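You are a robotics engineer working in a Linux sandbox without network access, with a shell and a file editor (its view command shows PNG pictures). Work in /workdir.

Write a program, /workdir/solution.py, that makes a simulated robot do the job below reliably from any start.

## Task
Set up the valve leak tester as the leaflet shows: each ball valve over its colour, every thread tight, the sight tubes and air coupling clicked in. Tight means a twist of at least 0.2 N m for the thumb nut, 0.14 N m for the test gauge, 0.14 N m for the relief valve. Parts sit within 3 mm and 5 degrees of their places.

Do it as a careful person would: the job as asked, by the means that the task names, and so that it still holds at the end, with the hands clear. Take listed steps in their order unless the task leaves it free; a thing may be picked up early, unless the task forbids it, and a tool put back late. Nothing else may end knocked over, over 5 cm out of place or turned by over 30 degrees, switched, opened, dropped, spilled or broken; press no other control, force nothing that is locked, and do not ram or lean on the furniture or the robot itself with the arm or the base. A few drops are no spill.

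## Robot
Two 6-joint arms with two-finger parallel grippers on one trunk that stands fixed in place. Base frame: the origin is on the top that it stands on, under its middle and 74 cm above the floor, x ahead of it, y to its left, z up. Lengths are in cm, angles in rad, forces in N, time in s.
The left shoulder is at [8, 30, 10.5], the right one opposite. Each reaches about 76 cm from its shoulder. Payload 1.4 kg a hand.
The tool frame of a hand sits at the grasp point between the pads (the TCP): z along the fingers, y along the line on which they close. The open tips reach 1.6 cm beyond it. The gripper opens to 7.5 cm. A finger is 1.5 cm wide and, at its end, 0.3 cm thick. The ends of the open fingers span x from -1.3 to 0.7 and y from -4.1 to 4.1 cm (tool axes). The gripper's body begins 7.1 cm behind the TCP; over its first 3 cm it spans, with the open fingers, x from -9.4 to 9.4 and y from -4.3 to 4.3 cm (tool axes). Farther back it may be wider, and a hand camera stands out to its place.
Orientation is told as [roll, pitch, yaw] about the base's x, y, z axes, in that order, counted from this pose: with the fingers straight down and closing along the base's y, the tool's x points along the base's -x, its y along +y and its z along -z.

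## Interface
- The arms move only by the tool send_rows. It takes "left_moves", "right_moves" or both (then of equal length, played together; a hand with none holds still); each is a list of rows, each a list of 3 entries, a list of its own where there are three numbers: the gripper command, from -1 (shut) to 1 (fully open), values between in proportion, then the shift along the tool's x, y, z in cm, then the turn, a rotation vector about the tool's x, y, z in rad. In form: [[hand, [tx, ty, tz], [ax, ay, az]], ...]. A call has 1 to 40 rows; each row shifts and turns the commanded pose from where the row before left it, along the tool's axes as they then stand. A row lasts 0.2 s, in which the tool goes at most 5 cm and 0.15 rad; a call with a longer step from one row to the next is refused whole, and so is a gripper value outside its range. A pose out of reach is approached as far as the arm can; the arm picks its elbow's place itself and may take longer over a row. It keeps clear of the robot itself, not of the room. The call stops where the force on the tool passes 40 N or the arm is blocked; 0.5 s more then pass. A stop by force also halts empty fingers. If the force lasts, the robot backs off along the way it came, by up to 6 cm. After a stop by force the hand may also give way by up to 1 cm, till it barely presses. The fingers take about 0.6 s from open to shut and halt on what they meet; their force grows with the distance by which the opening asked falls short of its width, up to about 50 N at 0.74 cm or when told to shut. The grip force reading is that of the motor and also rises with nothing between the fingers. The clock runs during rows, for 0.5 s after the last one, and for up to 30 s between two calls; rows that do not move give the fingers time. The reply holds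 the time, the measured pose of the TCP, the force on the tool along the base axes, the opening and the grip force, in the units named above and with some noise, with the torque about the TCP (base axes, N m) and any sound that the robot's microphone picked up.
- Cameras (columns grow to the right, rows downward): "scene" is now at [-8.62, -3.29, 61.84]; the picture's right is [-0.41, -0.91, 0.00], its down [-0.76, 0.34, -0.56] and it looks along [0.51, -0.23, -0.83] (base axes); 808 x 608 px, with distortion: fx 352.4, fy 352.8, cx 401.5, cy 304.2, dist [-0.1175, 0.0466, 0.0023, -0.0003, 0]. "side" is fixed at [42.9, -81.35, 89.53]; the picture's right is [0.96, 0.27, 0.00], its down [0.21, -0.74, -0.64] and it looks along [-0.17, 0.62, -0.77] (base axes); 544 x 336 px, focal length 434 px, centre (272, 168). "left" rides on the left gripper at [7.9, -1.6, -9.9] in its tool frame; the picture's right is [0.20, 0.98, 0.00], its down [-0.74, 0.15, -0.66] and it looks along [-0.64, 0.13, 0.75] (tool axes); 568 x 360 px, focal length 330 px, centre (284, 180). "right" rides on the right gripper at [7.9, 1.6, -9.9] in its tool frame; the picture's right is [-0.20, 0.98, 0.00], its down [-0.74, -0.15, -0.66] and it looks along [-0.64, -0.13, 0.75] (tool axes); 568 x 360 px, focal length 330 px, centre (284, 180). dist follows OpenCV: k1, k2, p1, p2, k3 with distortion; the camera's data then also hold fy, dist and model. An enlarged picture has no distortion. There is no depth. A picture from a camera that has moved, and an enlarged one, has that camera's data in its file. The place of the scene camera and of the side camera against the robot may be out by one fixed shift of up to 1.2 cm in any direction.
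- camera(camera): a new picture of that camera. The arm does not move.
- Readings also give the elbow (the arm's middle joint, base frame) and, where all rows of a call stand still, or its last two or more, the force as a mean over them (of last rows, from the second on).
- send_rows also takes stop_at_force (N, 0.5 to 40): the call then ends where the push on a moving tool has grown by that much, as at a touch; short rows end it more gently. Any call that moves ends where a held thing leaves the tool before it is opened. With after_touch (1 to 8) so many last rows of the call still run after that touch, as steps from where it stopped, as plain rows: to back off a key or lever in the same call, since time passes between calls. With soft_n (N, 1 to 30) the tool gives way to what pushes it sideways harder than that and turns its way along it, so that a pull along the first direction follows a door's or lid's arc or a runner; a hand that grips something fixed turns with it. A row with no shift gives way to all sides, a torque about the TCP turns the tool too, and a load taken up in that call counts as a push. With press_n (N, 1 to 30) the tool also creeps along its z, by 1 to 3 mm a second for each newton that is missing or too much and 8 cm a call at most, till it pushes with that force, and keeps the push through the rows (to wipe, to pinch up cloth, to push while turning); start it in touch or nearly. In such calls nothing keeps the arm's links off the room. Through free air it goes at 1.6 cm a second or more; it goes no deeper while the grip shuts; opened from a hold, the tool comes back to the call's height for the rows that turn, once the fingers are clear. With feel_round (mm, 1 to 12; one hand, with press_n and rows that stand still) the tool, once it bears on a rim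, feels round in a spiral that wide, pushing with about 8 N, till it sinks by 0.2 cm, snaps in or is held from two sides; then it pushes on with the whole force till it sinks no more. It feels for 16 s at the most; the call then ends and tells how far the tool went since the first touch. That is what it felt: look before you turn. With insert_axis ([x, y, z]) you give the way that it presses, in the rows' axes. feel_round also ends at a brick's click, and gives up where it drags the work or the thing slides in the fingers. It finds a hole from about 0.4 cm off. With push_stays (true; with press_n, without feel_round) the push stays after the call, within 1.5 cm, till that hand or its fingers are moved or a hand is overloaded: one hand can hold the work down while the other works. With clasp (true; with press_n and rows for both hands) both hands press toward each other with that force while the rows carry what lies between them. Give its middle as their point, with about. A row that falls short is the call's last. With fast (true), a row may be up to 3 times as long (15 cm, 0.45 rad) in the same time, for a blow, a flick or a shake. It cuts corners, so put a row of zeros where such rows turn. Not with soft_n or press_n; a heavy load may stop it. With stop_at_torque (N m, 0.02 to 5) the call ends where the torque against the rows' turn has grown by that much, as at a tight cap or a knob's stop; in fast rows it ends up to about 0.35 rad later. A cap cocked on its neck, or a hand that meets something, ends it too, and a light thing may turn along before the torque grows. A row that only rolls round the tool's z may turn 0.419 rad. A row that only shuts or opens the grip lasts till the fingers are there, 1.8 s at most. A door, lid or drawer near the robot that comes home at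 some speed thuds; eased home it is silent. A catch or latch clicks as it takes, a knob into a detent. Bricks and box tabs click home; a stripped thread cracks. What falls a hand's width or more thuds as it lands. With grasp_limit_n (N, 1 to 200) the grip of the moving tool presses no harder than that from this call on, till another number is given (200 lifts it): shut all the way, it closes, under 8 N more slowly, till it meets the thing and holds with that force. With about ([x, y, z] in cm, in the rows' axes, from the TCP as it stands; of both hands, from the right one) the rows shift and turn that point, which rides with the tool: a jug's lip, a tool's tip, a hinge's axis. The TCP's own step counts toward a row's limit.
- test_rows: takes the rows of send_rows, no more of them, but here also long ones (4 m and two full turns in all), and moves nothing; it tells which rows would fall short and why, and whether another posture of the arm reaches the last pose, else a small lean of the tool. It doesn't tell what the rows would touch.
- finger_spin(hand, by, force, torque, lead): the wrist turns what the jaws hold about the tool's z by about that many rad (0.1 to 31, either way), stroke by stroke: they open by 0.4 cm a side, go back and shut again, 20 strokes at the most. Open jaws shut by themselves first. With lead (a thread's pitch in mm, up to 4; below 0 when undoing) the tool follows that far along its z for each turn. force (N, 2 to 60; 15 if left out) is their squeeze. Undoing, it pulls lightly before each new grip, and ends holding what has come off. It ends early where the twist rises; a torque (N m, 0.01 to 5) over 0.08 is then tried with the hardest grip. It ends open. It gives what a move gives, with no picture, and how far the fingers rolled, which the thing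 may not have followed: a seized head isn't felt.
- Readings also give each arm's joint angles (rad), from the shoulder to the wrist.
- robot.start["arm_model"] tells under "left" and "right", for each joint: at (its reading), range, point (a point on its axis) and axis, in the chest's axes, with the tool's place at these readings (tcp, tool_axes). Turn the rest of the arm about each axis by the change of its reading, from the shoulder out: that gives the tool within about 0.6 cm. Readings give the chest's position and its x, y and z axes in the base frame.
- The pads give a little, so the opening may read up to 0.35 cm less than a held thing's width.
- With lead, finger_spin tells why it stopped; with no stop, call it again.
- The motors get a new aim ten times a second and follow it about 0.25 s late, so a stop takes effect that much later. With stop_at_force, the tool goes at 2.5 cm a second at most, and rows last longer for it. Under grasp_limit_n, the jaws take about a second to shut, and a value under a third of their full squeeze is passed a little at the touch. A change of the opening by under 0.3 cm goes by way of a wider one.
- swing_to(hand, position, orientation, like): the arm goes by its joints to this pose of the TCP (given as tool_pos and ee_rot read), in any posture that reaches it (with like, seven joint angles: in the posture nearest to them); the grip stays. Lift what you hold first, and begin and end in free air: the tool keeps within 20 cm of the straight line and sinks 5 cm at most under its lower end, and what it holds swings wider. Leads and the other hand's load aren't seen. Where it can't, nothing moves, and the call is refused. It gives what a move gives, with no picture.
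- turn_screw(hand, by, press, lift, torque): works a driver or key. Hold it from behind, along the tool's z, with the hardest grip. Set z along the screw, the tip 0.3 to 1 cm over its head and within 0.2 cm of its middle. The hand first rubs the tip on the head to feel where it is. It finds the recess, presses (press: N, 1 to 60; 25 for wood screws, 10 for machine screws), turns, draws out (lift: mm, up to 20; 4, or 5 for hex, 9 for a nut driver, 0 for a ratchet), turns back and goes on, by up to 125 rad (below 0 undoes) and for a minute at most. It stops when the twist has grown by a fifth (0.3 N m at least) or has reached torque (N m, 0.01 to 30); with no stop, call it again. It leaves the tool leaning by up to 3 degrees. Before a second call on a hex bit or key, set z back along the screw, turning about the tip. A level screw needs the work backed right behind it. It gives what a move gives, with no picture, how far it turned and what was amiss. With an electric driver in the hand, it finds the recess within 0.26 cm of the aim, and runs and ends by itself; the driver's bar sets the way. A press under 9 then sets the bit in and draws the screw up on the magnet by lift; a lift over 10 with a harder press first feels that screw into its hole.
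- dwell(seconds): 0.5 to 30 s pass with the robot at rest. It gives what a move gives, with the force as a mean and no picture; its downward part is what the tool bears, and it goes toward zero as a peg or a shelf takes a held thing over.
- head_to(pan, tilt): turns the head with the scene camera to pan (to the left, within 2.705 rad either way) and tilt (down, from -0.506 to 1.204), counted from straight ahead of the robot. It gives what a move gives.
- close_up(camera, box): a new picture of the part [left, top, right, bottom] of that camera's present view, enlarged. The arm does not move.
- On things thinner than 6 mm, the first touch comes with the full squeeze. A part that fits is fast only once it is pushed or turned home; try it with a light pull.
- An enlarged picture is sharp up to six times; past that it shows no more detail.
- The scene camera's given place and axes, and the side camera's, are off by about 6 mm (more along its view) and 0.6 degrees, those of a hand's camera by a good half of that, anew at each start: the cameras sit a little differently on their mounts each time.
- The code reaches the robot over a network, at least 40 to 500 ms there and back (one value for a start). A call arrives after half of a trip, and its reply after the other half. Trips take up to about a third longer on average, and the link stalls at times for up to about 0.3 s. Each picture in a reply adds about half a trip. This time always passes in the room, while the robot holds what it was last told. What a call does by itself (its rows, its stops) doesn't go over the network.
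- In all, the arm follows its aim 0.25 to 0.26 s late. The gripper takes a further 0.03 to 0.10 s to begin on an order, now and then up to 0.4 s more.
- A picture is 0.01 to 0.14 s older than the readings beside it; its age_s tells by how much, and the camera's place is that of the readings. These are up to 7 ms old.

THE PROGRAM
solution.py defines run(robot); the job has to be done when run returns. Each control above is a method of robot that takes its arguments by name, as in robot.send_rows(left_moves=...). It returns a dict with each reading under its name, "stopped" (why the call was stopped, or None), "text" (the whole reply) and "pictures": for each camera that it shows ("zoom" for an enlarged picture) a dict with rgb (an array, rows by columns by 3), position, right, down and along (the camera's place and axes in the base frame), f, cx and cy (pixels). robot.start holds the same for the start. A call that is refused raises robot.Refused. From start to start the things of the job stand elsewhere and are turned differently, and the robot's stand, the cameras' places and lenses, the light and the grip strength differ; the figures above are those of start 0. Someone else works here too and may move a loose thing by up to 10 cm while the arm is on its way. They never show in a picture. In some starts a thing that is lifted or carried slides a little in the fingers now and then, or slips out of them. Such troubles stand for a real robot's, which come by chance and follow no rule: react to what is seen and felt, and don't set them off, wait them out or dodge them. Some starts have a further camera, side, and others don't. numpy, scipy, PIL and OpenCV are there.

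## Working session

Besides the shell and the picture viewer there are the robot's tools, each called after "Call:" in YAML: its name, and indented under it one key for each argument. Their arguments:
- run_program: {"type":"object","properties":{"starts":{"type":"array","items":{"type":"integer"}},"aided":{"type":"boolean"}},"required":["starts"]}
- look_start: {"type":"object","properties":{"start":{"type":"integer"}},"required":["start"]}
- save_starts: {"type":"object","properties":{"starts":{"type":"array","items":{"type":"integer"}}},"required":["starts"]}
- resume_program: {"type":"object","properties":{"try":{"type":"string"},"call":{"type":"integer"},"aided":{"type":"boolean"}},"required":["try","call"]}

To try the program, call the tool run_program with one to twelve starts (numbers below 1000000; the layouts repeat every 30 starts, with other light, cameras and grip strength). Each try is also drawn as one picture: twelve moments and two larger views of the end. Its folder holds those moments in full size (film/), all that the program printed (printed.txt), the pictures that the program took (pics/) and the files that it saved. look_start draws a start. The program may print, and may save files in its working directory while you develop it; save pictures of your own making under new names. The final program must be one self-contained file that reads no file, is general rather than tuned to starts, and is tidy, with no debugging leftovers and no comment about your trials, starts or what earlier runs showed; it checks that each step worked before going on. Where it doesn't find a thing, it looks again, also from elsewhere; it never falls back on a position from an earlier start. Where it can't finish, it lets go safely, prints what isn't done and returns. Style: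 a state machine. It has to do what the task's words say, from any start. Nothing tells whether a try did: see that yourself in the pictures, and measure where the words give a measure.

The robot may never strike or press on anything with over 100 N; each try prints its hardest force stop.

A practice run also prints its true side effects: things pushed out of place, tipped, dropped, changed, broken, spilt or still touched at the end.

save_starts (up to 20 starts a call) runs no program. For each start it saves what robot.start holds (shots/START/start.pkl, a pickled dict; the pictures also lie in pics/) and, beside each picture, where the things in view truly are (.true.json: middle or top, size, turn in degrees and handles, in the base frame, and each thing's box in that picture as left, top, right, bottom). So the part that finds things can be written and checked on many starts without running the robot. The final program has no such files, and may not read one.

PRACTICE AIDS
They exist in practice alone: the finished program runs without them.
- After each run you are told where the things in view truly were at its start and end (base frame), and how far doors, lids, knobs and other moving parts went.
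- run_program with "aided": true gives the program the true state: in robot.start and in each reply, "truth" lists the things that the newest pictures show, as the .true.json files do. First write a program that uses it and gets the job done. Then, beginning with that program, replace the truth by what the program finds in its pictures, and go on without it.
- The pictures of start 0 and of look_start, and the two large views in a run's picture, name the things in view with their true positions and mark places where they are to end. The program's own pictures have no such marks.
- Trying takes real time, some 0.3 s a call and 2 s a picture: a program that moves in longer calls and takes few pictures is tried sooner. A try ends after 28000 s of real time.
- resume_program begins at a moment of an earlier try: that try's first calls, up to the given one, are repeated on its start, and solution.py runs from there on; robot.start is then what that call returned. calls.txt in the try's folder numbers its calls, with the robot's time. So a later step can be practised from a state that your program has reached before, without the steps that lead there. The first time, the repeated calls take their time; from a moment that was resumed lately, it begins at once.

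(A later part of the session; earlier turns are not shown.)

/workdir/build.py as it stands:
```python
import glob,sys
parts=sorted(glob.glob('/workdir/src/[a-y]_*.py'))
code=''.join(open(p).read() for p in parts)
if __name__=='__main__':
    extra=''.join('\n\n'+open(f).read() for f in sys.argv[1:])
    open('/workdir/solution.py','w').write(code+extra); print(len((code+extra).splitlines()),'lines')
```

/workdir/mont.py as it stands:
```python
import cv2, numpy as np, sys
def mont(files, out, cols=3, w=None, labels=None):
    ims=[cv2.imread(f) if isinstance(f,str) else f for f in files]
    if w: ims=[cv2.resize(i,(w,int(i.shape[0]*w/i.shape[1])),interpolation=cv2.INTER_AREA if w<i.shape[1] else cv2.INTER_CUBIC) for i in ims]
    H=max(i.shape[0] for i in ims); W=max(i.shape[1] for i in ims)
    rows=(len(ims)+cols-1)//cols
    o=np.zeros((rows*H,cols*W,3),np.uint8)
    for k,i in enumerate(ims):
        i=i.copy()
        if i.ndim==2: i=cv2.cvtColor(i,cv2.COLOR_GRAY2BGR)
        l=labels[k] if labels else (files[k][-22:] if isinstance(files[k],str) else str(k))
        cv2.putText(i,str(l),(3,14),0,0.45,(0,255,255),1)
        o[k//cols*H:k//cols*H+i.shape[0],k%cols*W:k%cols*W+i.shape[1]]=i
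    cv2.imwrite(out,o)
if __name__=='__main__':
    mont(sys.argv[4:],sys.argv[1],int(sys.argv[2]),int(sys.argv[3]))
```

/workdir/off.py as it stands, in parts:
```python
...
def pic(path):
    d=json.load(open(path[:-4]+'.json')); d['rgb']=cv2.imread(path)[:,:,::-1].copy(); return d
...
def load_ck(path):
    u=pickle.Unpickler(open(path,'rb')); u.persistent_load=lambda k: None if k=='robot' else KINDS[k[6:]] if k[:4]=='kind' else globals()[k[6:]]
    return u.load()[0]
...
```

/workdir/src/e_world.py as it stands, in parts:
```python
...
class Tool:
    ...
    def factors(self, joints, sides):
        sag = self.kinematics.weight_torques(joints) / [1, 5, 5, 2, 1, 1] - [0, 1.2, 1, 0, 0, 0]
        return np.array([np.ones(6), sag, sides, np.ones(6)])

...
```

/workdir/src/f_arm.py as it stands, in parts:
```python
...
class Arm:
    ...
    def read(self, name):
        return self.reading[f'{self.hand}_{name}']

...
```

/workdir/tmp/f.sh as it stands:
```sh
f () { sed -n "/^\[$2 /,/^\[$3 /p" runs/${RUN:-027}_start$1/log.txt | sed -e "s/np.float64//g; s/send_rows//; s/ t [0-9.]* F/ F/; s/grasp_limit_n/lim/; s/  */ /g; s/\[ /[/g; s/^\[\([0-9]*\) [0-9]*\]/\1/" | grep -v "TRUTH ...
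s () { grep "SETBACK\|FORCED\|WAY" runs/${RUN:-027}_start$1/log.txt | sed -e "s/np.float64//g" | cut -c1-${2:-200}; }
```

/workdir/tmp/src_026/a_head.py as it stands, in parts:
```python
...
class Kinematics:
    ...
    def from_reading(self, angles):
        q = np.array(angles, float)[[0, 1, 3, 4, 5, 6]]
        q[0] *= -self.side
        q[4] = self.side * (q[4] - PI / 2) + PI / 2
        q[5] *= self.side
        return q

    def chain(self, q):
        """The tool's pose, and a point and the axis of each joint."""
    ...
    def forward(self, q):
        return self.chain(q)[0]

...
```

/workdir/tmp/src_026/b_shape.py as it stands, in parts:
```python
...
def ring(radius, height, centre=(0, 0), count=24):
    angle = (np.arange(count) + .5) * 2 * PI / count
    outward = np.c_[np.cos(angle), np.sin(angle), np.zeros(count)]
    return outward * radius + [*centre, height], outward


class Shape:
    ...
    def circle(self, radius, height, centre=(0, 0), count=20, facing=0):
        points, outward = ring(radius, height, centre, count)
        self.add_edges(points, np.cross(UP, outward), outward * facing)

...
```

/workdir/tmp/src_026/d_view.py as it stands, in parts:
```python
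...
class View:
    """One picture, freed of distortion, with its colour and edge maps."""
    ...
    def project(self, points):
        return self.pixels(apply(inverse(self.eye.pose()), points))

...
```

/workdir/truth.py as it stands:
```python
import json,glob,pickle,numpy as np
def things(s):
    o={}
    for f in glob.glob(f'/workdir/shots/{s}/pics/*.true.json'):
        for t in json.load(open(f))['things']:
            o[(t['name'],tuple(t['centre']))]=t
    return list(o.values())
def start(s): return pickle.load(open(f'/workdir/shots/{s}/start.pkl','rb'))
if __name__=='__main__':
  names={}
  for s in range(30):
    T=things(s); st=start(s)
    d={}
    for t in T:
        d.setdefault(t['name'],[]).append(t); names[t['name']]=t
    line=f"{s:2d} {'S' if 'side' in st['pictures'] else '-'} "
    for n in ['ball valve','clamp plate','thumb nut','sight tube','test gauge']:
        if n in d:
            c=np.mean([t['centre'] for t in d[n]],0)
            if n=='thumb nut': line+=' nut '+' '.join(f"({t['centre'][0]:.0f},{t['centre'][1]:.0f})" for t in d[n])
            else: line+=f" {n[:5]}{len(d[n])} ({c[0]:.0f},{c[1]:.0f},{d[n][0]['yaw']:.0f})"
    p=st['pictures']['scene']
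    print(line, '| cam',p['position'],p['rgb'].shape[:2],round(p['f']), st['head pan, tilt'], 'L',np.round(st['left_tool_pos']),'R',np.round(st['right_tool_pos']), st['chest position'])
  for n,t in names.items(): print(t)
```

```bash
cd /workdir; cat > t28.py <<'E'
from mont import mont
import truth
exec(open('off.py').read())
ims=[];L=[]
for d in ('027_start39','027_start49','027_start56','027_start51','027_start52','027_start45'):
    c=sorted(glob.glob('/workdir/runs/'+d+'/ck_*_place.pkl'),key=lambda f:int(f.split('ck_')[1].split('_')[0])); job=load_ck(c[0]); b=job.bench; a=job.arm; K=a.kinematics
    s=truth.start(int(d.split('start')[1])%30); q=K.from_reading(s[a.hand+'_joint angles']); e=a.tool.errors.copy(); e[2:]=0
    home=(K.forward(q+(e*a.tool.factors(q,np.zeros(6))).sum(0))[:3,3]-K.forward(q)[:3,3])*[1,1,0]
    p=pic(f'/workdir/runs/{d}/pics/000_scene.png'); v=View(p,b.mats['scene'],b.scene_camera); k=4
    o=cv2.resize(v.rgb[:,:,::-1],None,fx=k,fy=k,interpolation=cv2.INTER_CUBIC)
    def dots(P,c):
        for x in v.project(P): cv2.circle(o,tuple(((x+.5)*k).astype(int)),2,c,-1)
    P=K.chain(q)[1]
    for sh,col in ((0*home,(0,0,255)),(home,(0,255,0))):
        dots(ring(4.6,0,K.base[:2],40)[0]+sh,col); dots(ring(4.6,6,K.base[:2],40)[0]+sh,col)
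        dots(np.linspace(P[1],P[2],30)+sh,col); dots(np.linspace(P[2],P[3],30)+sh,col)
        for j in (1,2): dots(np.linspace(P[j]-[0,5,0],P[j]+[0,5,0],20)+sh,col)
    c=(v.project(K.base+[4,0,5])*k).astype(int); ims.append(o[max(c[1]-350,0):c[1]+350,max(c[0]-350,0):c[0]+350]); L.append(d+str(home.round(1)))
mont(ims,'/workdir/tmp/m.png',3,None,L)
E
python3 t28.py
```

```text
(no output)
```

View /workdir/tmp/m.png

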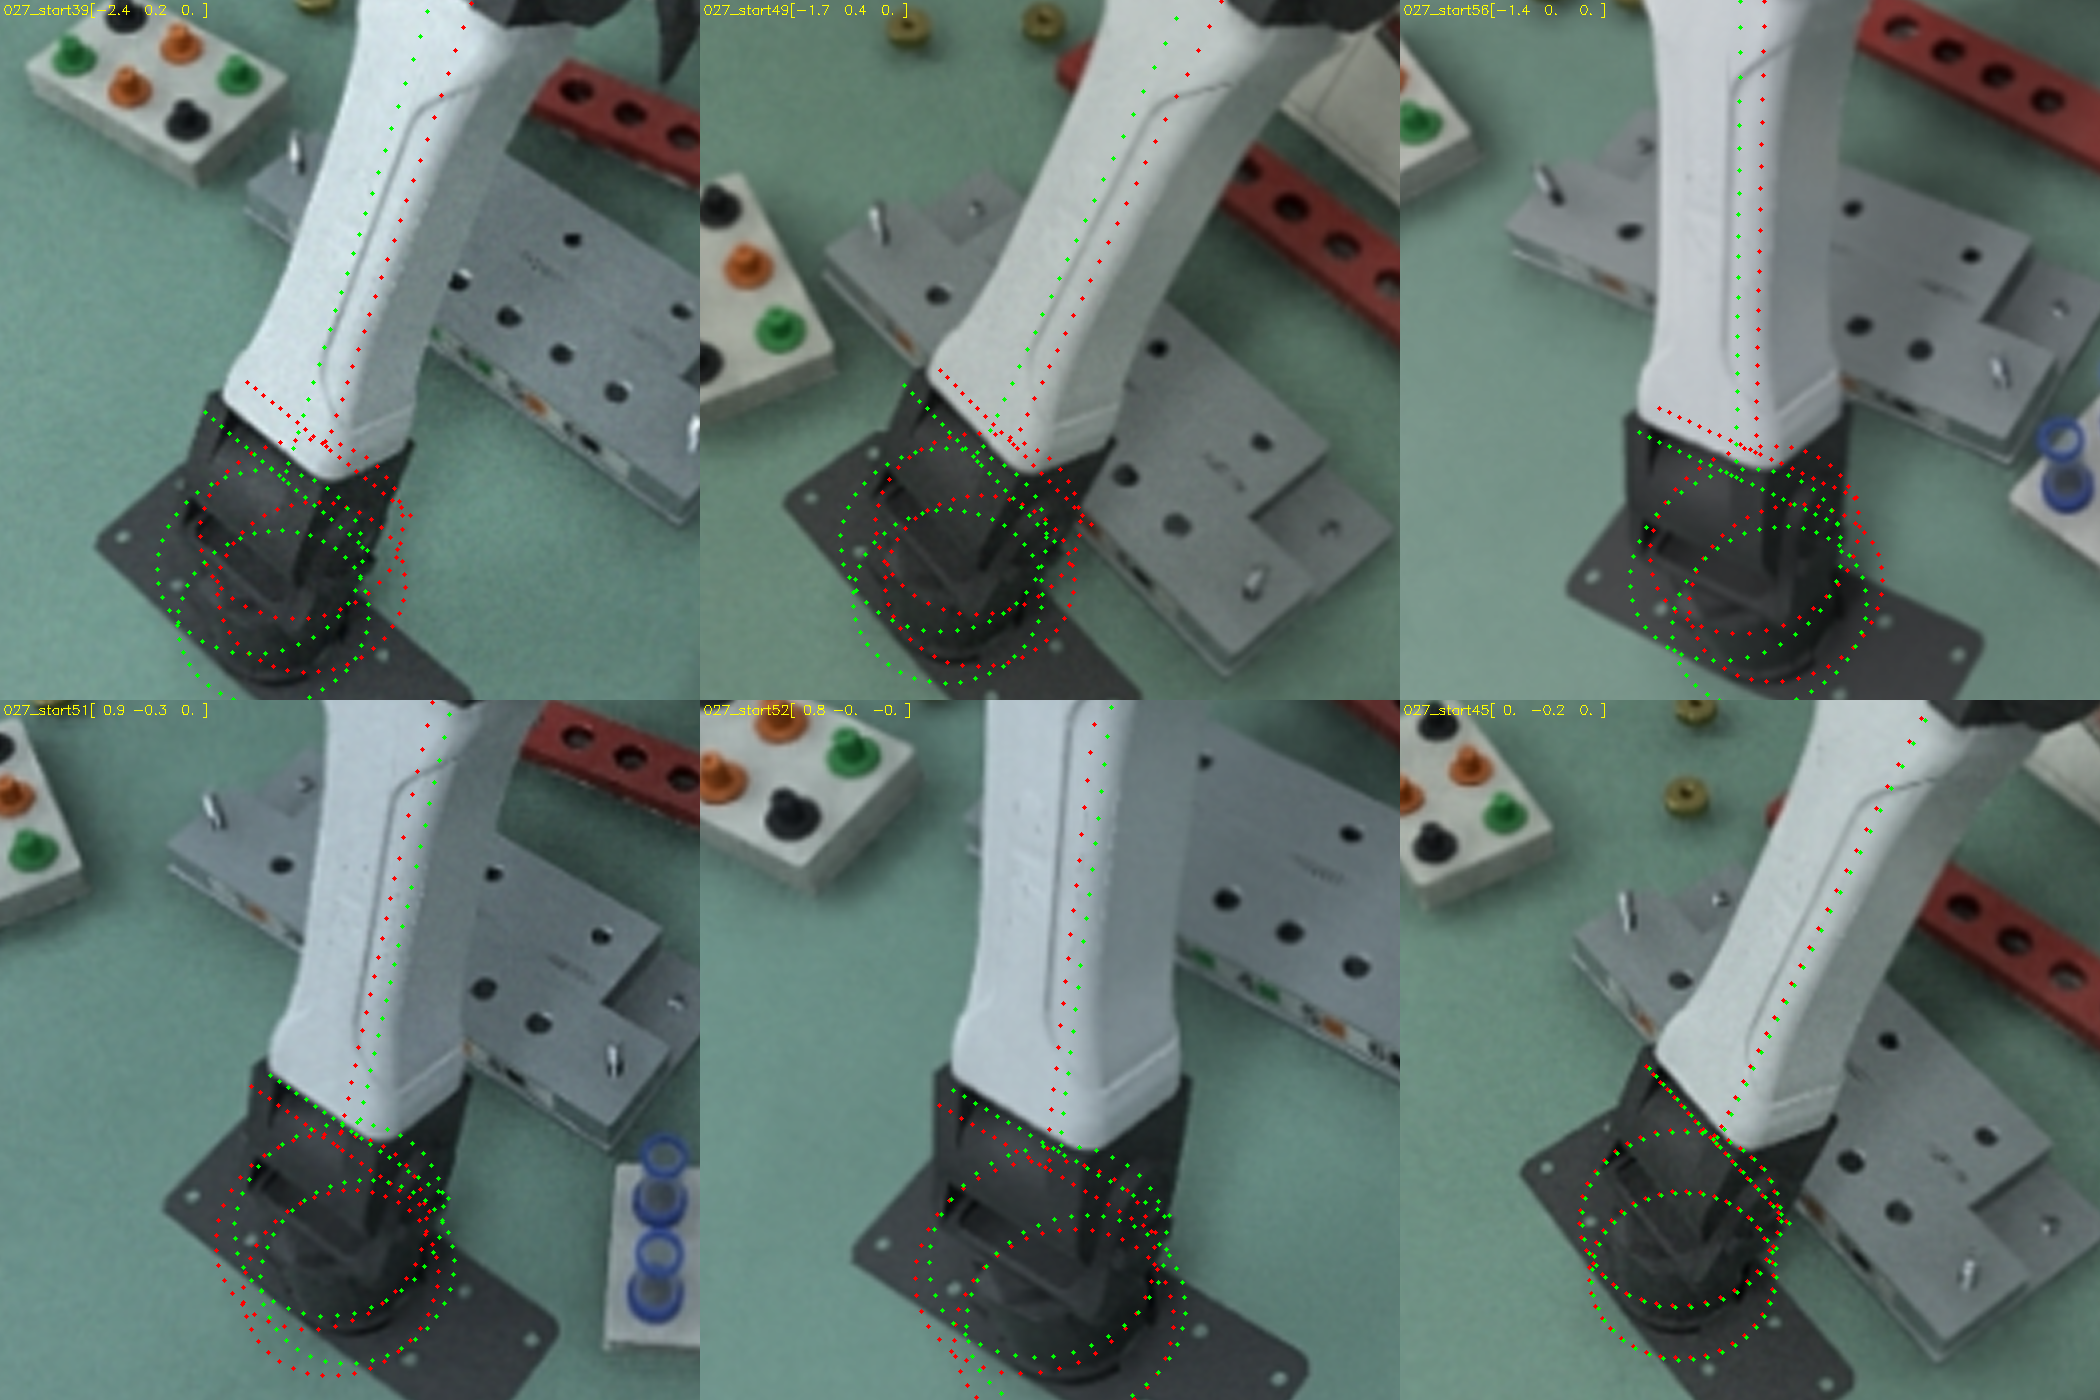

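```bash
cd /workdir; grep -h "send_rows\|swing_to" runs/02[4-7]_start*/log.txt | grep -i "reach\|block\|short\|limit " | sed 's/.*M \[[^]]*\] o [0-9.]* [-0-9.]* //' | cut -c1-200 | sort | uniq -c | sort -rn | head -20; grep -l "out of reach" runs/02[4-7]_start*/log.txt | head -30; . tmp/f.sh; for n in 51 43 40 44; do echo == $n; s $n 170 | head -30; done
```

```text
      8 left hand out of reach, approached as far as the arm can: row 1 (row 1: the arm can't take that pose from this posture; short by 0.0 cm and 0.07 rad)
      3 left hand out of reach, approached as far as the arm can: row 16 (row 16: the arm would meet the robot's body; short by 0.3 cm and 0.0 rad)
      2 left hand out of reach, approached as far as the arm can: row 10 (row 10: the arm would meet the robot's body; short by 0.9 cm and 0.0 rad) stops so far: 1
      2 left hand out of reach, approached as far as the arm can: row 10 (row 10: the arm would meet the robot's body; short by 0.7 cm and 0.0 rad)
      1 stops so far: 2, the hardest at 40 N stopped in row 1 (left hand): the force on the tool passed its limit at 40 N (the readings are from after the stop); the commanded pose is now the measured one
      1 stops so far: 2 stopped in row 6 (right hand): the arm was blocked; the commanded pose is now the measured one
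      1 stops so far: 1 stopped in row 5 (right hand): the arm was blocked; the commanded pose is now the measured one
      1 left hand out of reach, approached as far as the arm can: row 6 (row 6: the arm would meet the robot's body; short by 0.6 cm and 0.122 rad)
      1 left hand out of reach, approached as far as the arm can: row 32 (row 32: the arm would meet the robot's body; short by 0.6 cm and 0.0 rad)
      1 left hand out of reach, approached as far as the arm can: row 22 (row 22: the arm would meet the robot's body; short by 0.9 cm and 0.0 rad) stops so far: 1 stopped in row 22 (left hand): the arm was b
      1 left hand out of reach, approached as far as the arm can: row 18 (row 18: the arm would meet the robot's body; short by 0.5 cm and 0.052 rad) the left forearm leant on something, up to 11 N
      1 left hand out of reach, approached as far as the arm can: row 18 (row 18: the arm would meet the robot's body; short by 0.4 cm and 0.087 rad)
      1 left hand out of reach, approached as far as the arm can: row 18 (row 18: the arm would meet the robot's body; short by 0.3 cm and 0.105 rad)
      1 left hand out of reach, approached as far as the arm can: row 18 (row 18: the arm would meet the robot's body; short by 0.3 cm and 0.07 rad)
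      1 left hand out of reach, approached as far as the arm can: row 16 (row 16: the arm would meet the robot's body; short by 0.4 cm and 0.0 rad) stops so far: 1
      1 left hand out of reach, approached as far as the arm can: row 16 (row 16: the arm would meet the robot's body; short by 0.4 cm and 0.0 rad)
      1 left hand out of reach, approached as far as the arm can: row 10 (row 10: the arm would meet the robot's body; short by 0.9 cm and 0.0 rad)
      1 left hand out of reach, approached as far as the arm can: row 1 (row 1: the arm can't take that pose from this posture; short by 0.0 cm and 0.105 rad)
      1 left hand out of reach, approached as far as the arm can: row 1 (row 1: the arm can't take that pose from this posture; short by 0.0 cm and 0.052 rad)
runs/024_start15/log.txt
runs/025_start3/log.txt
runs/026_start12/log.txt
runs/026_start15/log.txt
runs/026_start19/log.txt
runs/026_start21/log.txt
runs/026_start28/log.txt
runs/027_start33/log.txt
runs/027_start36/log.txt
runs/027_start37/log.txt
runs/027_start44/log.txt
runs/027_start45/log.txt
runs/027_start51/log.txt
== 51
[235 555] FORCED DROP thumb nut 2 15 29
[236 562] SETBACK Setback('the arm was stopped on its way') ['carry:1986', 'travel:1642', 'go:1126']
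[255 610] WAY lean 124.670 at [49.8 40.4  1.3] grip 143.239 2.750 tool tilt 18.357 cost 6.291 rest (array([-0.3, 50.1,  1.4]), (89.95437383553924)) 8s
[274 662] SETBACK Setback('the arm was stopped on its way') ['study:2162', 'look_round:1779', 'look_from:1771', 'travel:1642', 'go:1126']
[295 712] WAY lean 6.913 at [ 0.5 52.2  0.2] grip -11.459 2.750 tool tilt -4.546 cost 6.270 rest False 3s
[319 769] SETBACK Setback('the nut is not seen on its seat') ['run_down:2044', 'reach_round:1871']
[328 792] SETBACK Setback('the nut is not seen on its seat') ['run_down:2044', 'reach_round:1871']
[335 807] SETBACK Setback('the nut is not seen on its seat') ['run_down:2044', 'reach_round:1871']
[342 821] SETBACK Setback('the nut is not seen on its seat') ['run_down:2044', 'reach_round:1871']
[349 836] SETBACK Setback('the nut is not seen on its seat') ['run_down:2044', 'reach_round:1871']
[356 850] SETBACK Setback('the nut is not seen on its seat') ['run_down:2044', 'reach_round:1871']
[363 864] SETBACK Setback('the nut is not seen on its seat') ['run_down:2044', 'reach_round:1871']
[372 882] SETBACK Setback('the nut is not seen on its seat') ['run_down:2049']
[379 897] SETBACK Setback('the nut is not seen on its seat') ['run_down:2044', 'reach_round:1871']
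[388 914] SETBACK Setback('the nut is not seen on its seat') ['run_down:2049']
[395 929] SETBACK Setback('the nut is not seen on its seat') ['run_down:2044', 'reach_round:1871']
[402 943] SETBACK Setback('the nut is not seen on its seat') ['run_down:2044', 'reach_round:1871']
== 43
[39 71] SETBACK Setback('the nut is not to be seen') ['find_the_rest:1908']
[174 282] FORCED DROP clamp plate 17 20
[175 288] SETBACK Setback('the arm was stopped on its way') ['carry:1986', 'travel:1642', 'go:1126']
[188 313] WAY lean 0.179 at [29.8 34.2  4. ] grip 0.000 4.400 tool tilt 0.081 cost 4.275 rest False 1s
[638 1294] SETBACK Setback('the tube has not clicked in') ['click:2020']
[655 1320] SETBACK Setback('the tube has not clicked in') ['click:2020']
[671 1343] SETBACK Setback('the tube has not clicked in') ['click:2020']
[688 1376] WAY lean 0.585 at [41.4 13.1  3.3] grip 0.000 2.050 tool tilt -0.437 cost 0 rest False 7s
[706 1415] SETBACK Setback('the tube has not clicked in') ['click:2020']
[723 1442] SETBACK Setback('the tube has not clicked in') ['click:2020']
[741 1476] WAY lean 0.687 at [41.4 13.2  3.3] grip 0.000 2.050 tool tilt -0.570 cost 0 rest False 9s
[765 1526] SETBACK Setback('the tube has not clicked in') ['click:2020']
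[781 1554] SETBACK Setback('the tube has not clicked in') ['click:2020']
[798 1589] WAY lean 0.645 at [41.5 13.2  3.3] grip 0.000 2.050 tool tilt -0.416 cost 0 rest False 7s
[816 1628] SETBACK Setback('the tube has not clicked in') ['click:2020']
[834 1658] SETBACK Setback('the tube has not clicked in') ['click:2020']
== 40
[77 126] FORCED DROP ball valve 3 12 18
[78 132] SETBACK Setback('the arm was stopped on its way') ['carry:1986', 'travel:1642', 'go:1126']
[91 152] WAY lean 118.777 at [21.5 38.2  4.2] grip -80.214 1.160 tool tilt 38.612 cost 0 rest (array([-1.1, 49.7,  1.2]), (61.879441874128915)) 17s
[112 215] WAY lean 61.891 at [-1.2 49.5  1.8] grip -22.918 1.300 tool tilt 38.970 cost 0 rest False 9s
[156 291] SETBACK Setback('the valve does not go in') ['insert:2009']
[176 328] WAY lean 1.339 at [-2.1 48.6  2.4] grip -17.189 1.300 tool tilt -15.985 cost 0 rest False 4s
[281 502] SETBACK Setback('the valve does not go in') ['insert:2009']
[319 553] SETBACK Setback('the valve does not go in') ['insert:2009']
[357 604] SETBACK Setback('the valve does not go in') ['insert:2009']
[374 634] WAY lean 176.564 at [-2.1 48.6  2.7] grip 166.158 1.160 tool tilt -11.578 cost 0 rest (array([-2.1, 62.7,  1.3]), (119.17522138721124)) 12s
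[395 688] WAY lean 63.606 at [-1.9 63.2  1.9] grip -34.377 1.300 tool tilt 29.228 cost 0 rest False 11s
[439 766] SETBACK Setback('the valve does not go in') ['insert:2009']
[456 798] WAY lean 177.302 at [-1.  49.5  2.6] grip 160.428 1.160 tool tilt -17.728 cost 0 rest (array([-2.1, 63.7,  1.3]), (119.17522138721124)) 12s
[477 853] WAY lean 64.013 at [-2.2 64.2  2.2] grip -34.377 1.300 tool tilt 29.540 cost 0 rest False 11s
[520 930] SETBACK Setback('the valve does not go in') ['insert:2009']
[537 962] WAY lean 177.383 at [-1.1 49.4  2.7] grip -137.510 1.160 tool tilt 44.863 cost 0 rest (array([-2.1, 63.7,  1.3]), (119.17522138721124)) 18s
[558 1024] WAY lean 61.307 at [-2.4 63.6  2.4] grip 40.107 1.300 tool tilt -21.019 cost 0 rest (array([-2.1, 48.7,  1.7]), (0.0)) 7s
== 44
[224 509] FORCED DROP thumb nut 2 10 23
[225 515] SETBACK Setback('the arm was stopped on its way') ['carry:1986', 'travel:1642', 'go:1126']
[241 548] WAY lean 2.367 at [30.7 60.1  0.4] grip 0.000 2.750 tool tilt 2.350 cost 0 rest False 3s
[655 1506] FORCED DROP sight tube 5 7 18
[656 1512] SETBACK Setback('the arm was stopped on its way') ['carry:1986', 'travel:1642', 'go:1126']
[669 1537] WAY lean 109.737 at [13.1  1.7  2.2] grip 131.780 2.550 tool tilt 22.041 cost 0.060 rest (array([29.7, -1. ,  1.3]), (92.81916281119337)) 15s
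[690 1602] WAY lean 92.829 at [28.1 -2.   1.2] grip 63.025 2.050 tool tilt -29.826 cost 0 rest (array([ 1.7, 63. ,  1. ]), (0.0)) 24s
[699 1646] SETBACK Setback('the arm was stopped on its way') ['lay_down:2187', 'travel:1642', 'go:1126']
[711 1672] WAY lean 92.675 at [27.6 -7.1  1.2] grip 91.673 2.050 tool tilt -1.007 cost 0 rest (array([-0.3, 49. ,  1.3]), (92.81916281119337)) 17s
[733 1743] WAY lean 94.261 at [ 1.6 47.7  1.6] grip -45.837 2.050 tool tilt 48.426 cost 0 rest False 14s
[740 1774] SETBACK Setback('a place is out of reach') ['carry:1986', 'travel:1635', 'plan_line:1103', 'leaned:1028']
[744 1780] SETBACK Setback('a place is out of reach') ['lay_down:2187', 'travel:1635', 'plan_line:1103', 'leaned:1028']
[748 1786] SETBACK Setback('a place is out of reach') ['carry:1986', 'travel:1635', 'plan_line:1103', 'leaned:1028']
[752 1791] SETBACK Setback('a place is out of reach') ['lay_down:2187', 'travel:1635', 'plan_line:1103', 'leaned:1028']
[756 1797] SETBACK Setback('a place is out of reach') ['carry:1986', 'travel:1635', 'plan_line:1103', 'leaned:1028']
```

```bash
cd /workdir; . tmp/f.sh; f 51 299 345 230; grep -l "would meet\|can't take" runs/02[4-7]_start*/log.txt
```

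```text
299 fit 146 nut 1 0.590 rate [0.59 1. 58. ] moved [-0.39 -0.03 0.13] 0.0s
300 5 F [0.8, 0.8, 5.8] M [-0.17, -0.01, 0.05] o 4.090 0.000
300 miss [0.3 0.01 0.26] deg [0.1 -0.7 0.2] lag [4 17 13 -22 3 -12] at [0.4 52.3 2.2]
301 4 F [1.4, -1.0, 6.9] M [-0.13, 0.07, 0.05] o 4.090 0.100
301 miss [0.3 -0.01 0.26] deg [0.2 -0.9 0.1] lag [1 16 13 -22 27 -6] at [0.4 52.2 2.2]
302 4 F [-0.8, 0.1, 7.4] M [-0.16, -0.02, 0.01] o 4.090 0.100
302 miss [0.39 0.01 0.26] deg [0.2 -0.9 -0.1] lag [-3 16 13 -22 26 -2] at [0.5 52.3 2.2]
303 1 {'lim': 30.0} F [1.2, -1.3, 8.3] M [0.0, 0.05, 0.0] o 2.640 30.700
304 7 F [0.1, 0.3, -2.4] M [0.04, -0.05, -0.01] o 2.640 30.200
304 miss [-0.13 -0.05 -0.26] deg [-0.3 0.7 -0. ] lag [-3 -13 -16 16 8 1] at [0.3 51.9 4.4]
305 fit 147 nut 1 0.710 rate [0.45 0.93 48. ] moved [0. 0. 0.] 0.0s
305 fit 147 nut 1 0.740 rate [0.45 0.93 48. ] moved [0. 0. 0.] 0.0s
305 fit 147 nut 1 0.710 rate [0.71 1. 50. ] moved [0.32 -0.01 -0.13] 0.0s
305 fit 147 manifold 9 0.000 rate [0. 1. 0.] moved [0. 0. 0.] 0.0s
305 STATE carry thumb nut 2
306 40 F [1.2, 1.2, 1.1] M [-0.06, 0.05, 0.01] o 2.640 29.900
306 miss [0.07 0.06 -0.36] deg [0.1 -0.1 0. ] lag [-8 7 0 4 8 -5] at [22.1 24.9 9.6]
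307 fit 148 nut 1 0.710 rate [0.7 1. 50. ] moved [0. 0. 0.] 0.0s
307 fit 148 nut 1 0.730 rate [0.7 1. 50. ] moved [0. 0. 0.] 0.0s
307 fit 148 nut 1 0.710 rate [0.71 1. 50. ] moved [-0.02 0.02 -0.01] 0.0s
307 fit 148 manifold 9 0.830 rate [0.83 1. 319. ] moved [-0.16 -0.09 -0.03] 0.1s
307 STATE align thumb nut 2
308 4 F [1.9, -1.0, -0.7] M [0.07, 0.02, 0.0] o 2.640 30.600
308 miss [0.09 -0.13 -0.15] deg [-0.3 -0.3 -0.3] lag [-3 -12 3 3 -7 -2] at [22. 24.8 9. ]
308 OFF 2.150 [0.09 -0.134 1.995] lean 0.008 held [-0.234 0.029 2.751]
309 fit 149 nut 1 0.710 rate [0.69 1. 48. ] moved [0. 0. 0.] 0.0s
309 fit 149 nut 1 0.620 rate [0.69 1. 48. ] moved [0. 0. 0.] 0.0s
309 fit 149 nut 1 0.710 rate [0.71 1. 48. ] moved [-0.02 0.01 0. ] 0.0s
309 fit 149 manifold 9 0.830 rate [0.83 1. 293. ] moved [-0.01 -0.02 -0.01] 0.1s
310 3 F [1.6, -0.7, 0.5] M [0.01, 0.04, -0.01] o 2.640 30.600
310 miss [0.09 0.06 -0.11] deg [0.1 -0.4 0.1] lag [1 -10 1 3 6 7] at [22. 24.9 8.9]
311 4 F [-2.8, 1.3, -2.1] M [0.0, -0.04, -0.05] o 2.640 30.200
311 miss [0. -0.12 -0.18] deg [-0.2 0.2 -0.4] lag [-3 7 -16 17 -5 -2] at [22. 24.8 8.8]
312 4 F [0.2, 0.2, -1.5] M [-0.03, -0.04, -0.02] o 2.640 30.300
312 miss [0.07 -0.04 -0.09] deg [-0. -0.2 0.1] lag [3 -12 -15 16 9 6] at [22. 24.8 8.9]
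312 STATE insert thumb nut 2
313 4 F [0.1, 0.3, 1.7] M [0.06, 0.02, -0.01] o 2.640 30.200
313 miss [0.07 -0.09 -0.16] deg [-0.3 -0.2 0.1] lag [1 11 1 5 -4 -6] at [22. 24.8 8.1]
313 OFF 1.210 [0.07 -0.1 1.049] lean 0.007 held [-0.214 0.027 2.752]
314 4 F [0.2, -0.1, 0.1] M [-0.01, 0.02, 0.02] o 2.640 30.300
314 miss [0.15 -0.06 -0.26] deg [-0.1 -0.2 -0.2] lag [-4 7 1 8 9 0] at [22.1 24.8 7.3]
314 OFF 0.500 [0.153 -0.062 0.236] lean 0.003 held [-0.214 0.027 2.752]
314 STATE let_go thumb nut 2
315 1 F [-0.1, 0.2, 0.8] M [-0.06, 0.01, -0.03] o 4.140 0.000
316 5 F [0.3, 1.0, -2.3] M [-0.04, -0.02, 0.0] o 4.140 0.100
316 miss [-0.04 0.02 0.02] deg [0. -0.1 0.1] lag [-4 -8 -15 11 8 -2] at [22. 24.8 9.3]
317 fit 150 manifold 10 0.790 rate [0.79 0.98 358. ] moved [-0.04 -0.1 -0.04] 0.2s
317 SEATED 0.592 [13.809 -0.006 2.092] 0.000
317 STATE run_down thumb nut 2
318 24 F [-0.1, 0.5, 0.9] M [0.03, -0.01, -0.04] o 4.140 0.100
318 miss [-0.04 -0.09 -0.08] deg [-0.4 0. 0.3] lag [-1 8 0 -1 -6 5] at [21.5 25. 9. ]
319 fit 151 manifold 10 0.780 rate [0.78 0.78 536. ] moved [0.06 -0.01 0.01] 0.2s
319 SEATED inf [13.818 0.023 1.993] 0.002
319 SETBACK Setback('the nut is not seen on its seat') ['run_down:2044', 'reach_round:1871']
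319 STATE recover thumb nut 2
320 dwell {'seconds': 1} F [-0.4, -0.7, 1.2] M [0.03, 0.03, -0.05] o 4.140 0.100
321 swing_to F [0.2, -0.3, 1.1] M [0.01, -0.03, 0.03] o 4.140 0.100
322 5 F [-1.7, 0.5, -2.3] M [0.07, 0.0, -0.01] o 4.140 0.100
322 miss [-0.11 0.01 0.13] deg [0. 0.2 -0.4] lag [1 5 -8 2 -6 2] at [21.4 25. 12.1]
322 STATE verify thumb nut 2
323 11 F [-1.3, 0.0, -1.6] M [0.0, 0.06, 0.05] o 7.500 0.100
323 miss [0.01 0.09 0.03] deg [0.4 -0.1 -0.4] lag [-3 9 -10 -6 3 -2] at [22.2 25. 10.5]
324 fit 152 manifold 10 0.760 rate [0.76 0.89 382. ] moved [0.06 -0.03 -0.04] 0.2s
324 fit 152 manifold 10 0.760 rate [0.76 0.89 378. ] moved [0. 0.01 -0.01] 0.2s
324 SEATED inf [13.78 0.035 2.006] 0.001
325 20 F [-1.0, 0.6, -0.1] M [0.01, -0.04, 0.03] o 7.500 0.100
325 miss [0.03 -0.15 -0.21] deg [-0.3 0.4 0.3] lag [-6 0 4 -1 -2 -8] at [22.3 24.8 10.3]
326 fit 153 manifold 10 0.730 rate [0.73 0.89 182. ] moved [-0.07 -0.02 -0. ] 0.1s
326 fit 153 manifold 10 0.750 rate [0.75 0.91 183. ] moved [-0.01 -0. 0. ] 0.1s
326 SEATED 0.365 [13.801 0.013 1.865] 0.001
326 STATE run_down thumb nut 2
327 29 F [0.8, -0.2, 1.0] M [-0.01, 0.06, -0.02] o 4.160 0.000
327 miss [-0.07 0. 0.03] deg [0.3 0.3 0.2] lag [8 4 8 -10 4 0] at [21.5 25.1 8.9]
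328 fit 154 manifold 10 0.800 rate [0.8 0.77 541. ] moved [0.04 0.01 0.01] 0.2s
328 SEATED inf [13.822 0.017 1.814] 0.004
328 SETBACK Setback('the nut is not seen on its seat') ['run_down:2044', 'reach_round:1871']
328 STATE recover thumb nut 2
329 dwell {'seconds': 1} F [-0.5, -0.5, 1.3] M [-0.05, 0.07, 0.0] o 4.160 0.000
330 swing_to F [-0.2, -0.6, 0.9] M [-0.05, 0.03, 0.0] o 4.160 0.000
331 5 F [-0.8, -1.0, -1.6] M [0.01, -0.02, 0.04] o 4.160 0.000
331 miss [0.03 0.05 0.04] deg [0. -0. 0.1] lag [3 6 -9 5 5 1] at [21.5 25.1 11.9]
331 STATE verify thumb nut 2
332 11 F [-2.4, 0.2, -0.6] M [0.03, 0.01, 0.05] o 7.460 0.000
332 miss [0.05 -0.15 0. ] deg [-0.1 0.1 0.4] lag [-2 4 -8 -8 -5 -16] at [22.3 24.7 10.5]
333 fit 155 manifold 10 0.770 rate [0.77 0.94 375. ] moved [0.06 -0.02 -0.05] 0.2s
333 fit 155 manifold 10 0.770 rate [0.77 0.94 375. ] moved [0. 0.01 -0.01] 0.2s
333 SEATED 0.280 [13.817 0.033 1.78 ] 0.001
333 STATE run_down thumb nut 2
334 13 F [0.2, -0.1, 2.0] M [-0.01, 0.03, 0.0] o 4.180 0.100
334 miss [0.14 0.02 0.05] deg [0.2 -0.1 0.2] lag [5 3 11 -9 6 1] at [21.7 25.1 8.8]
335 fit 156 manifold 10 0.810 rate [0.81 0.79 549. ] moved [0.04 0.03 0.02] 0.3s
335 SEATED inf [13.815 0.029 1.771] 0.001
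335 SETBACK Setback('the nut is not seen on its seat') ['run_down:2044', 'reach_round:1871']
335 STATE recover thumb nut 2
336 dwell {'seconds': 1} F [-0.2, 0.1, 0.9] M [0.01, 0.03, 0.01] o 4.180 0.100
337 swing_to F [-0.3, -1.2, 1.9] M [-0.02, 0.02, 0.01] o 4.180 0.200
338 5 F [-2.1, 0.5, -1.4] M [-0.02, -0.01, -0.03] o 4.180 0.000
338 miss [-0.08 0.02 -0.09] deg [0.1 0.3 -0. ] lag [-4 4 -12 5 5 8] at [21.6 25.1 11.7]
338 STATE verify thumb nut 2
339 11 F [-1.9, 0.9, -1.9] M [0.01, 0.0, 0.02] o 7.480 0.000
339 miss [0.09 -0.06 -0.02] deg [-0.2 -0.1 -0.1] lag [-4 4 -10 -6 -5 -9] at [22.3 24.8 10.5]
340 fit 157 manifold 10 0.780 rate [0.78 0.91 376. ] moved [0.05 -0.03 -0.03] 0.1s
340 fit 157 manifold 10 0.780 rate [0.78 0.91 376. ] moved [0. 0. -0.01] 0.1s
340 SEATED 0.230 [13.795 0.03 1.73 ] 0.001
340 STATE run_down thumb nut 2
341 13 F [-0.5, 0.2, 0.4] M [-0.06, 0.03, -0.02] o 4.200 0.100
341 miss [0.08 0.09 0.03] deg [0.3 0.1 0.2] lag [2 0 13 -11 5 5] at [21.7 25.2 8.7]
342 fit 158 manifold 10 0.800 rate [0.8 0.8 551. ] moved [0.04 -0.01 0. ] 0.2s
342 SEATED inf [13.792 0.027 1.713] 0.002
342 SETBACK Setback('the nut is not seen on its seat') ['run_down:2044', 'reach_round:1871']
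342 STATE recover thumb nut 2
343 dwell {'seconds': 1} F [-0.2, -0.4, 0.2] M [-0.04, 0.04, -0.02] o 4.200 0.100
344 swing_to F [-0.6, -0.3, 1.7] M [-0.04, 0.03, -0.03] o 4.200 0.100
345 5 F [-2.0, 0.2, -2.0] M [-0.01, -0.02, 0.01] o 4.200 0.100
runs/024_start15/log.txt
runs/026_start12/log.txt
runs/026_start15/log.txt
runs/026_start19/log.txt
runs/026_start21/log.txt
runs/026_start28/log.txt
runs/027_start33/log.txt
runs/027_start44/log.txt
runs/027_start45/log.txt
runs/027_start51/log.txt
```

```bash
cd /workdir; . tmp/f.sh; f 43 618 657 230; ls runs/027_start43 | grep -v "^v[0-9]\|^r[0-9]"
```

```text
618 fit 177 tube tray 7 0.840 rate [0.84 0.94 515. ] moved [0.05 0.01 0.01] 0.1s
619 1 {'lim': 30.0} F [-0.2, 0.7, 1.8] M [0.0, 0.01, 0.07] o 1.890 30.100
620 7 F [-0.1, 0.2, -2.2] M [-0.03, -0.04, 0.01] o 1.890 30.100
620 miss [0.06 0. -0. ] deg [0.1 0.2 0.1] lag [-2 -10 -11 4 -1 -3] at [14.6 16.4 9. ]
621 fit 178 tube 1 0.810 rate [0.69 0.98 94. ] moved [0. 0. 0.] 0.0s
621 fit 178 tube 1 0.810 rate [0.69 0.98 94. ] moved [0. 0. 0.] 0.2s
621 fit 178 tube 1 0.810 rate [0.81 1. 96. ] moved [0. -0.04 -0. ] 0.0s
621 fit 178 manifold 13 0.750 rate [0.75 0.98 197. ] moved [-0.02 0.06 0.02] 0.2s
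621 STATE carry sight tube 1
622 23 F [0.5, -0.1, 0.9] M [-0.06, 0.04, -0.02] o 1.890 29.600
622 miss [-0.17 0.11 -0. ] deg [0.2 0.1 -0.1] lag [1 8 4 -3 2 1] at [25.3 43.2 11.8]
623 fit 179 tube 1 0.800 rate [0.79 1. 96. ] moved [0. 0. 0.] 0.0s
623 fit 179 tube 1 0.820 rate [0.79 1. 96. ] moved [0. 0. 0.] 0.3s
623 fit 179 tube 1 0.800 rate [0.8 1. 96. ] moved [-0.02 -0.02 0.03] 0.0s
623 fit 179 manifold 13 0.760 rate [0.76 0.9 355. ] moved [-0.06 -0.12 0.02] 0.2s
623 STATE align sight tube 1
624 4 F [-0.2, 0.8, 2.0] M [0.01, 0.03, -0.03] o 1.890 29.600
624 miss [0.08 -0.15 0.07] deg [0.1 0.1 0.5] lag [0 7 9 -7 -11 4] at [25.5 42.9 11.1]
624 OFF 1.700 [0.077 -0.148 1.765] lean 0.005 held [-0.005 -0.032 5.036]
625 fit 180 tube 1 0.810 rate [0.8 1. 96. ] moved [0. 0. 0.] 0.0s
625 fit 180 tube 1 0.830 rate [0.8 1. 96. ] moved [0. 0. 0.] 0.3s
625 fit 180 tube 1 0.810 rate [0.81 1. 96. ] moved [-0.01 -0.02 0.02] 0.0s
625 fit 180 manifold 13 0.760 rate [0.76 0.93 363. ] moved [0.01 0. -0.01] 0.2s
626 4 F [1.2, 0.0, 0.8] M [0.01, 0.02, 0.01] o 1.890 29.600
626 miss [0.04 -0.08 0.09] deg [-0. -0.1 0.1] lag [5 -3 10 -8 -8 -11] at [25.5 43. 10.9]
626 STATE insert sight tube 1
627 4 F [2.1, 0.3, 7.6] M [-0.01, 0.01, 0.03] o 1.890 29.600
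627 miss [-0.01 0. 0.43] deg [0.1 0.1 0.1] lag [5 9 23 -23 4 -8] at [25.5 43.1 10.7]
627 OFF 0.940 [-0.013 0.005 1.368] lean 0.004 held [0.015 -0.036 5.019]
628 4 F [4.0, 0.5, 8.4] M [-0.02, 0.08, 0.02] o 1.890 29.900
628 miss [-0.03 -0.07 0.65] deg [-0.1 -0. -0.1] lag [5 12 29 -31 -8 -5] at [25.4 43. 10.7]
628 OFF 0.718 [-0.027 -0.071 1.369] lean 0.003 held [0.015 -0.036 5.019]
628 STATE align sight tube 1
629 3 F [-2.5, -1.8, -1.5] M [0.0, -0.03, -0.04] o 1.890 29.400
629 miss [-0.11 -0.07 -0.05] deg [0. 0.3 0.4] lag [5 8 -16 5 3 5] at [25.4 43. 10.9]
629 OFF 1.700 [-0.124 -0.073 1.648] lean 0.008 held [0.015 -0.036 5.019]
630 fit 181 tube 1 0.820 rate [0.82 1. 96. ] moved [0. 0. 0.] 0.0s
630 fit 181 tube 1 0.830 rate [0.82 1. 96. ] moved [0. 0. 0.] 0.3s
630 fit 181 tube 1 0.820 rate [0.82 1. 96. ] moved [-0. -0.01 0.01] 0.0s
630 fit 181 manifold 13 0.750 rate [0.75 0.92 362. ] moved [-0.04 0.08 -0.02] 0.2s
631 3 F [-0.3, -0.6, 1.6] M [-0.04, 0.02, 0.01] o 1.890 29.600
631 miss [-0.04 0.08 0.05] deg [0. 0.1 0. ] lag [2 6 11 -8 4 -5] at [25.4 43.2 10.8]
631 STATE insert sight tube 1
632 4 F [0.0, 0.1, 1.2] M [0.0, 0.08, -0.03] o 1.890 30.100
632 miss [0.01 -0.1 -0. ] deg [-0.1 0.1 0.3] lag [-2 8 7 -7 -9 6] at [25.5 43. 10.2]
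632 OFF 0.898 [0.001 -0.1 0.896] lean 0.004 held [0.022 -0.039 5.005]
633 4 F [-0.4, -0.2, 2.0] M [0.01, 0.01, 0.03] o 1.890 29.400
633 miss [-0.06 0.02 0.09] deg [-0. 0. 0.] lag [2 9 10 -9 -4 -5] at [25.4 43.1 9.6]
633 OFF 0.246 [-0.061 0.02 0.34 ] lean 0.004 held [0.022 -0.039 5.005]
633 STATE click sight tube 1
634 4 F [1.7, 0.7, 7.1] M [0.04, 0.04, -0.08] o 1.890 29.500
634 miss [0.02 -0.03 0.14] deg [0. -0. -0.] lag [-3 9 12 -11 -1 12] at [25.5 43.1 9.5]
634 OFF 0.090 [0.02 -0.026 0.234] lean 0.003 held [0.022 -0.039 5.005]
635 4 F [0.1, -1.0, 11.8] M [0.09, 0.05, 0.0] o 1.890 30.500
635 miss [-0.05 0.08 0.25] deg [0. -0. 0.3] lag [0 9 16 -15 2 -7] at [25.4 43.2 9.5]
635 OFF -0.016 [-0.053 0.082 0.234] lean 0.003 held [0.022 -0.039 5.005]
636 4 F [0.3, 0.7, 16.2] M [-0.04, 0.1, 0.01] o 1.890 29.500
636 miss [-0.03 0.02 0.16] deg [0.2 0.2 -0.1] lag [-2 7 14 -12 3 -7] at [25.5 43.1 9.4]
636 OFF -0.016 [-0.038 0.028 0.142] lean 0.008 held [0.022 -0.039 5.005]
637 4 F [1.0, 1.1, 22.9] M [0.01, 0.18, -0.04] o 1.890 30.200
637 miss [-0.07 0.07 0.19] deg [0.1 0.2 0.1] lag [3 8 15 -13 -11 -7] at [25.4 43.2 9.4]
637 OFF -0.100 [-0.076 0.071 0.092] lean 0.007 held [0.022 -0.039 5.005]
638 4 F [-0.1, 1.4, 26.8] M [0.03, 0.08, 0.04] o 1.890 29.900
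638 miss [-0.13 -0.11 0.08] deg [-0.1 0.2 -0. ] lag [-3 10 8 -9 -9 -7] at [25.4 43. 9.3]
638 OFF -0.100 [-0.141 -0.115 -0.019] lean 0.008 held [0.022 -0.039 5.005]
638 SETBACK Setback('the tube has not clicked in') ['click:2020']
638 STATE recover sight tube 1
639 dwell {'seconds': 1} F [0.4, 0.3, 26.6] M [0.01, 0.07, 0.03] o 1.890 29.700
640 swing_to F [0.0, 0.7, 6.9] M [0.03, 0.04, 0.02] o 1.890 29.400
641 5 F [0.2, -0.7, -1.7] M [0.05, -0.03, 0.02] o 1.890 30.200
641 miss [0.06 0.05 0.09] deg [0.2 -0.3 0. ] lag [4 -8 -11 7 -9 -7] at [25.4 43. 11.9]
642 fit 182 tube 1 0.810 rate [0.78 1. 96. ] moved [0. 0. 0.] 0.1s
642 fit 182 tube 1 0.830 rate [0.78 1. 96. ] moved [0. 0. 0.] 0.3s
642 fit 182 tube 1 0.810 rate [0.81 1. 95. ] moved [-0.02 0. 0.01] 0.1s
642 fit 182 manifold 13 0.760 rate [0.76 0.9 359. ] moved [-0.05 -0.04 0.03] 0.2s
642 STATE carry sight tube 1
643 13 F [-0.3, 1.3, 0.7] M [-0.02, 0.02, 0.05] o 1.890 29.600
643 miss [0.07 -0.12 0.02] deg [-0.3 -0.3 -0. ] lag [-4 8 7 -4 -2 -7] at [25.5 43. 11.8]
644 fit 183 tube 1 0.800 rate [0.81 1. 95. ] moved [0. 0. 0.] 0.1s
644 fit 183 tube 1 0.810 rate [0.81 1. 95. ] moved [0. 0. 0.] 0.3s
644 fit 183 tube 1 0.800 rate [0.8 1. 95. ] moved [-0.01 0. 0.01] 0.0s
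644 fit 183 manifold 13 0.740 rate [0.74 0.93 489. ] moved [-0.12 -0.04 0.01] 0.3s
644 STATE align sight tube 1
645 4 F [0.4, -0.2, 1.5] M [-0.05, 0.04, 0.04] o 1.890 30.100
645 miss [-0.08 0.04 -0.01] deg [0.2 0.1 -0. ] lag [4 9 5 -4 3 -6] at [25.4 43.2 10.9]
645 OFF 1.700 [-0.084 0.05 1.69 ] lean 0.006 held [0.052 -0.023 4.983]
646 fit 184 tube 1 0.800 rate [0.79 1. 95. ] moved [0. 0. 0.] 0.0s
646 fit 184 tube 1 0.810 rate [0.79 1. 95. ] moved [0. 0. 0.] 0.3s
646 fit 184 tube 1 0.800 rate [0.8 1. 95. ] moved [-0.01 -0. 0.01] 0.0s
646 fit 184 manifold 13 0.730 rate [0.73 0.94 475. ] moved [0.03 0.03 0.02] 0.3s
647 3 F [0.6, 0.1, 0.8] M [-0.04, 0.07, 0.01] o 1.890 29.400
647 miss [-0.05 -0.11 -0.07] deg [-0.1 0. 0.5] lag [4 9 3 -3 -7 3] at [25.4 43. 10.7]
648 4 F [-2.1, -1.3, -1.9] M [-0.02, -0.02, 0.02] o 1.890 29.800
648 miss [-0.09 0.03 0.02] deg [0. 0.2 0.5] lag [2 6 -10 3 4 -12] at [25.4 43.2 10.8]
648 STATE insert sight tube 1
649 4 F [0.5, -0.4, 1.3] M [0.02, 0.06, 0.01] o 1.890 30.300
649 miss [-0. -0.02 0.01] deg [-0.1 0.3 -0.1] lag [-3 2 12 -10 -11 -7] at [25.5 43.1 10.1]
649 OFF 0.872 [-0.022 -0.023 0.883] lean 0.009 held [0.067 -0.023 4.973]
650 4 F [1.7, 1.1, 0.5] M [0.0, 0.08, -0.01] o 1.890 29.700
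650 miss [-0.06 0.03 0.08] deg [0.1 0.1 -0.1] lag [4 -9 9 -7 -11 -4] at [25.4 43.1 9.6]
650 OFF 0.233 [-0.06 0.041 0.313] lean 0.005 held [0.067 -0.023 4.973]
650 STATE click sight tube 1
651 4 F [0.6, 0.5, 7.5] M [0.03, 0.06, -0.05] o 1.890 30.000
651 miss [-0.06 -0. 0.16] deg [0.1 0.2 0.3] lag [1 8 13 -12 -12 7] at [25.4 43.1 9.5]
651 OFF 0.063 [-0.074 -0.001 0.224] lean 0.006 held [0.067 -0.023 4.973]
652 4 F [0.7, 1.2, 13.0] M [0.0, 0.09, 0.06] o 1.890 29.600
652 miss [-0.02 -0.04 0.18] deg [-0.1 0.2 0.2] lag [-2 7 15 -13 -10 -11] at [25.5 43.1 9.4]
652 OFF -0.026 [-0.028 -0.047 0.15 ] lean 0.006 held [0.067 -0.023 4.973]
653 4 F [2.2, 1.1, 17.5] M [0.02, 0.16, 0.07] o 1.890 29.800
653 miss [-0.08 0. 0.25] deg [-0. 0.1 0.3] lag [2 1 15 -15 -10 -9] at [25.4 43.1 9.4]
653 OFF -0.100 [-0.084 -0. 0.147] lean 0.005 held [0.067 -0.023 4.973]
654 4 F [0.9, 0.5, 22.7] M [0.0, 0.18, 0.03] o 1.890 29.800
654 miss [-0.01 -0.02 0.24] deg [0. 0. 0.2] lag [-4 9 15 -14 -10 -9] at [25.5 43.1 9.4]
654 OFF -0.100 [-0.006 -0.014 0.14 ] lean 0.004 held [0.067 -0.023 4.973]
655 4 F [0.2, -0.3, 25.7] M [-0.01, 0.1, 0.03] o 1.890 29.700
655 miss [-0.14 -0.02 0.02] deg [-0.2 0.4 0.3] lag [2 5 11 -6 -10 -9] at [25.4 43.1 9.2]
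655 OFF -0.100 [-0.159 -0.026 -0.081] lean 0.011 held [0.067 -0.023 4.973]
655 SETBACK Setback('the tube has not clicked in') ['click:2020']
655 STATE recover sight tube 1
656 dwell {'seconds': 1} F [0.8, 0.3, 26.4] M [0.05, 0.05, 0.0] o 1.890 30.000
657 swing_to F [1.4, -0.1, 6.8] M [0.01, 0.03, 0.01] o 1.890 30.100
calls.txt
ck_166_place.pkl
ck_175_recover.pkl
ck_213_place.pkl
ck_281_look_for.pkl
ck_39_recover.pkl
ck_431_place.pkl
ck_594_place.pkl
ck_638_recover.pkl
ck_655_recover.pkl
ck_671_recover.pkl
ck_706_recover.pkl
ck_723_recover.pkl
ck_765_recover.pkl
ck_781_recover.pkl
ck_816_recover.pkl
ck_834_give_up.pkl
fail_117_nut.pkl
fail_249_tube.pkl
film
film.png
lag.txt
log.txt
pics
printed.txt
solution.py
```

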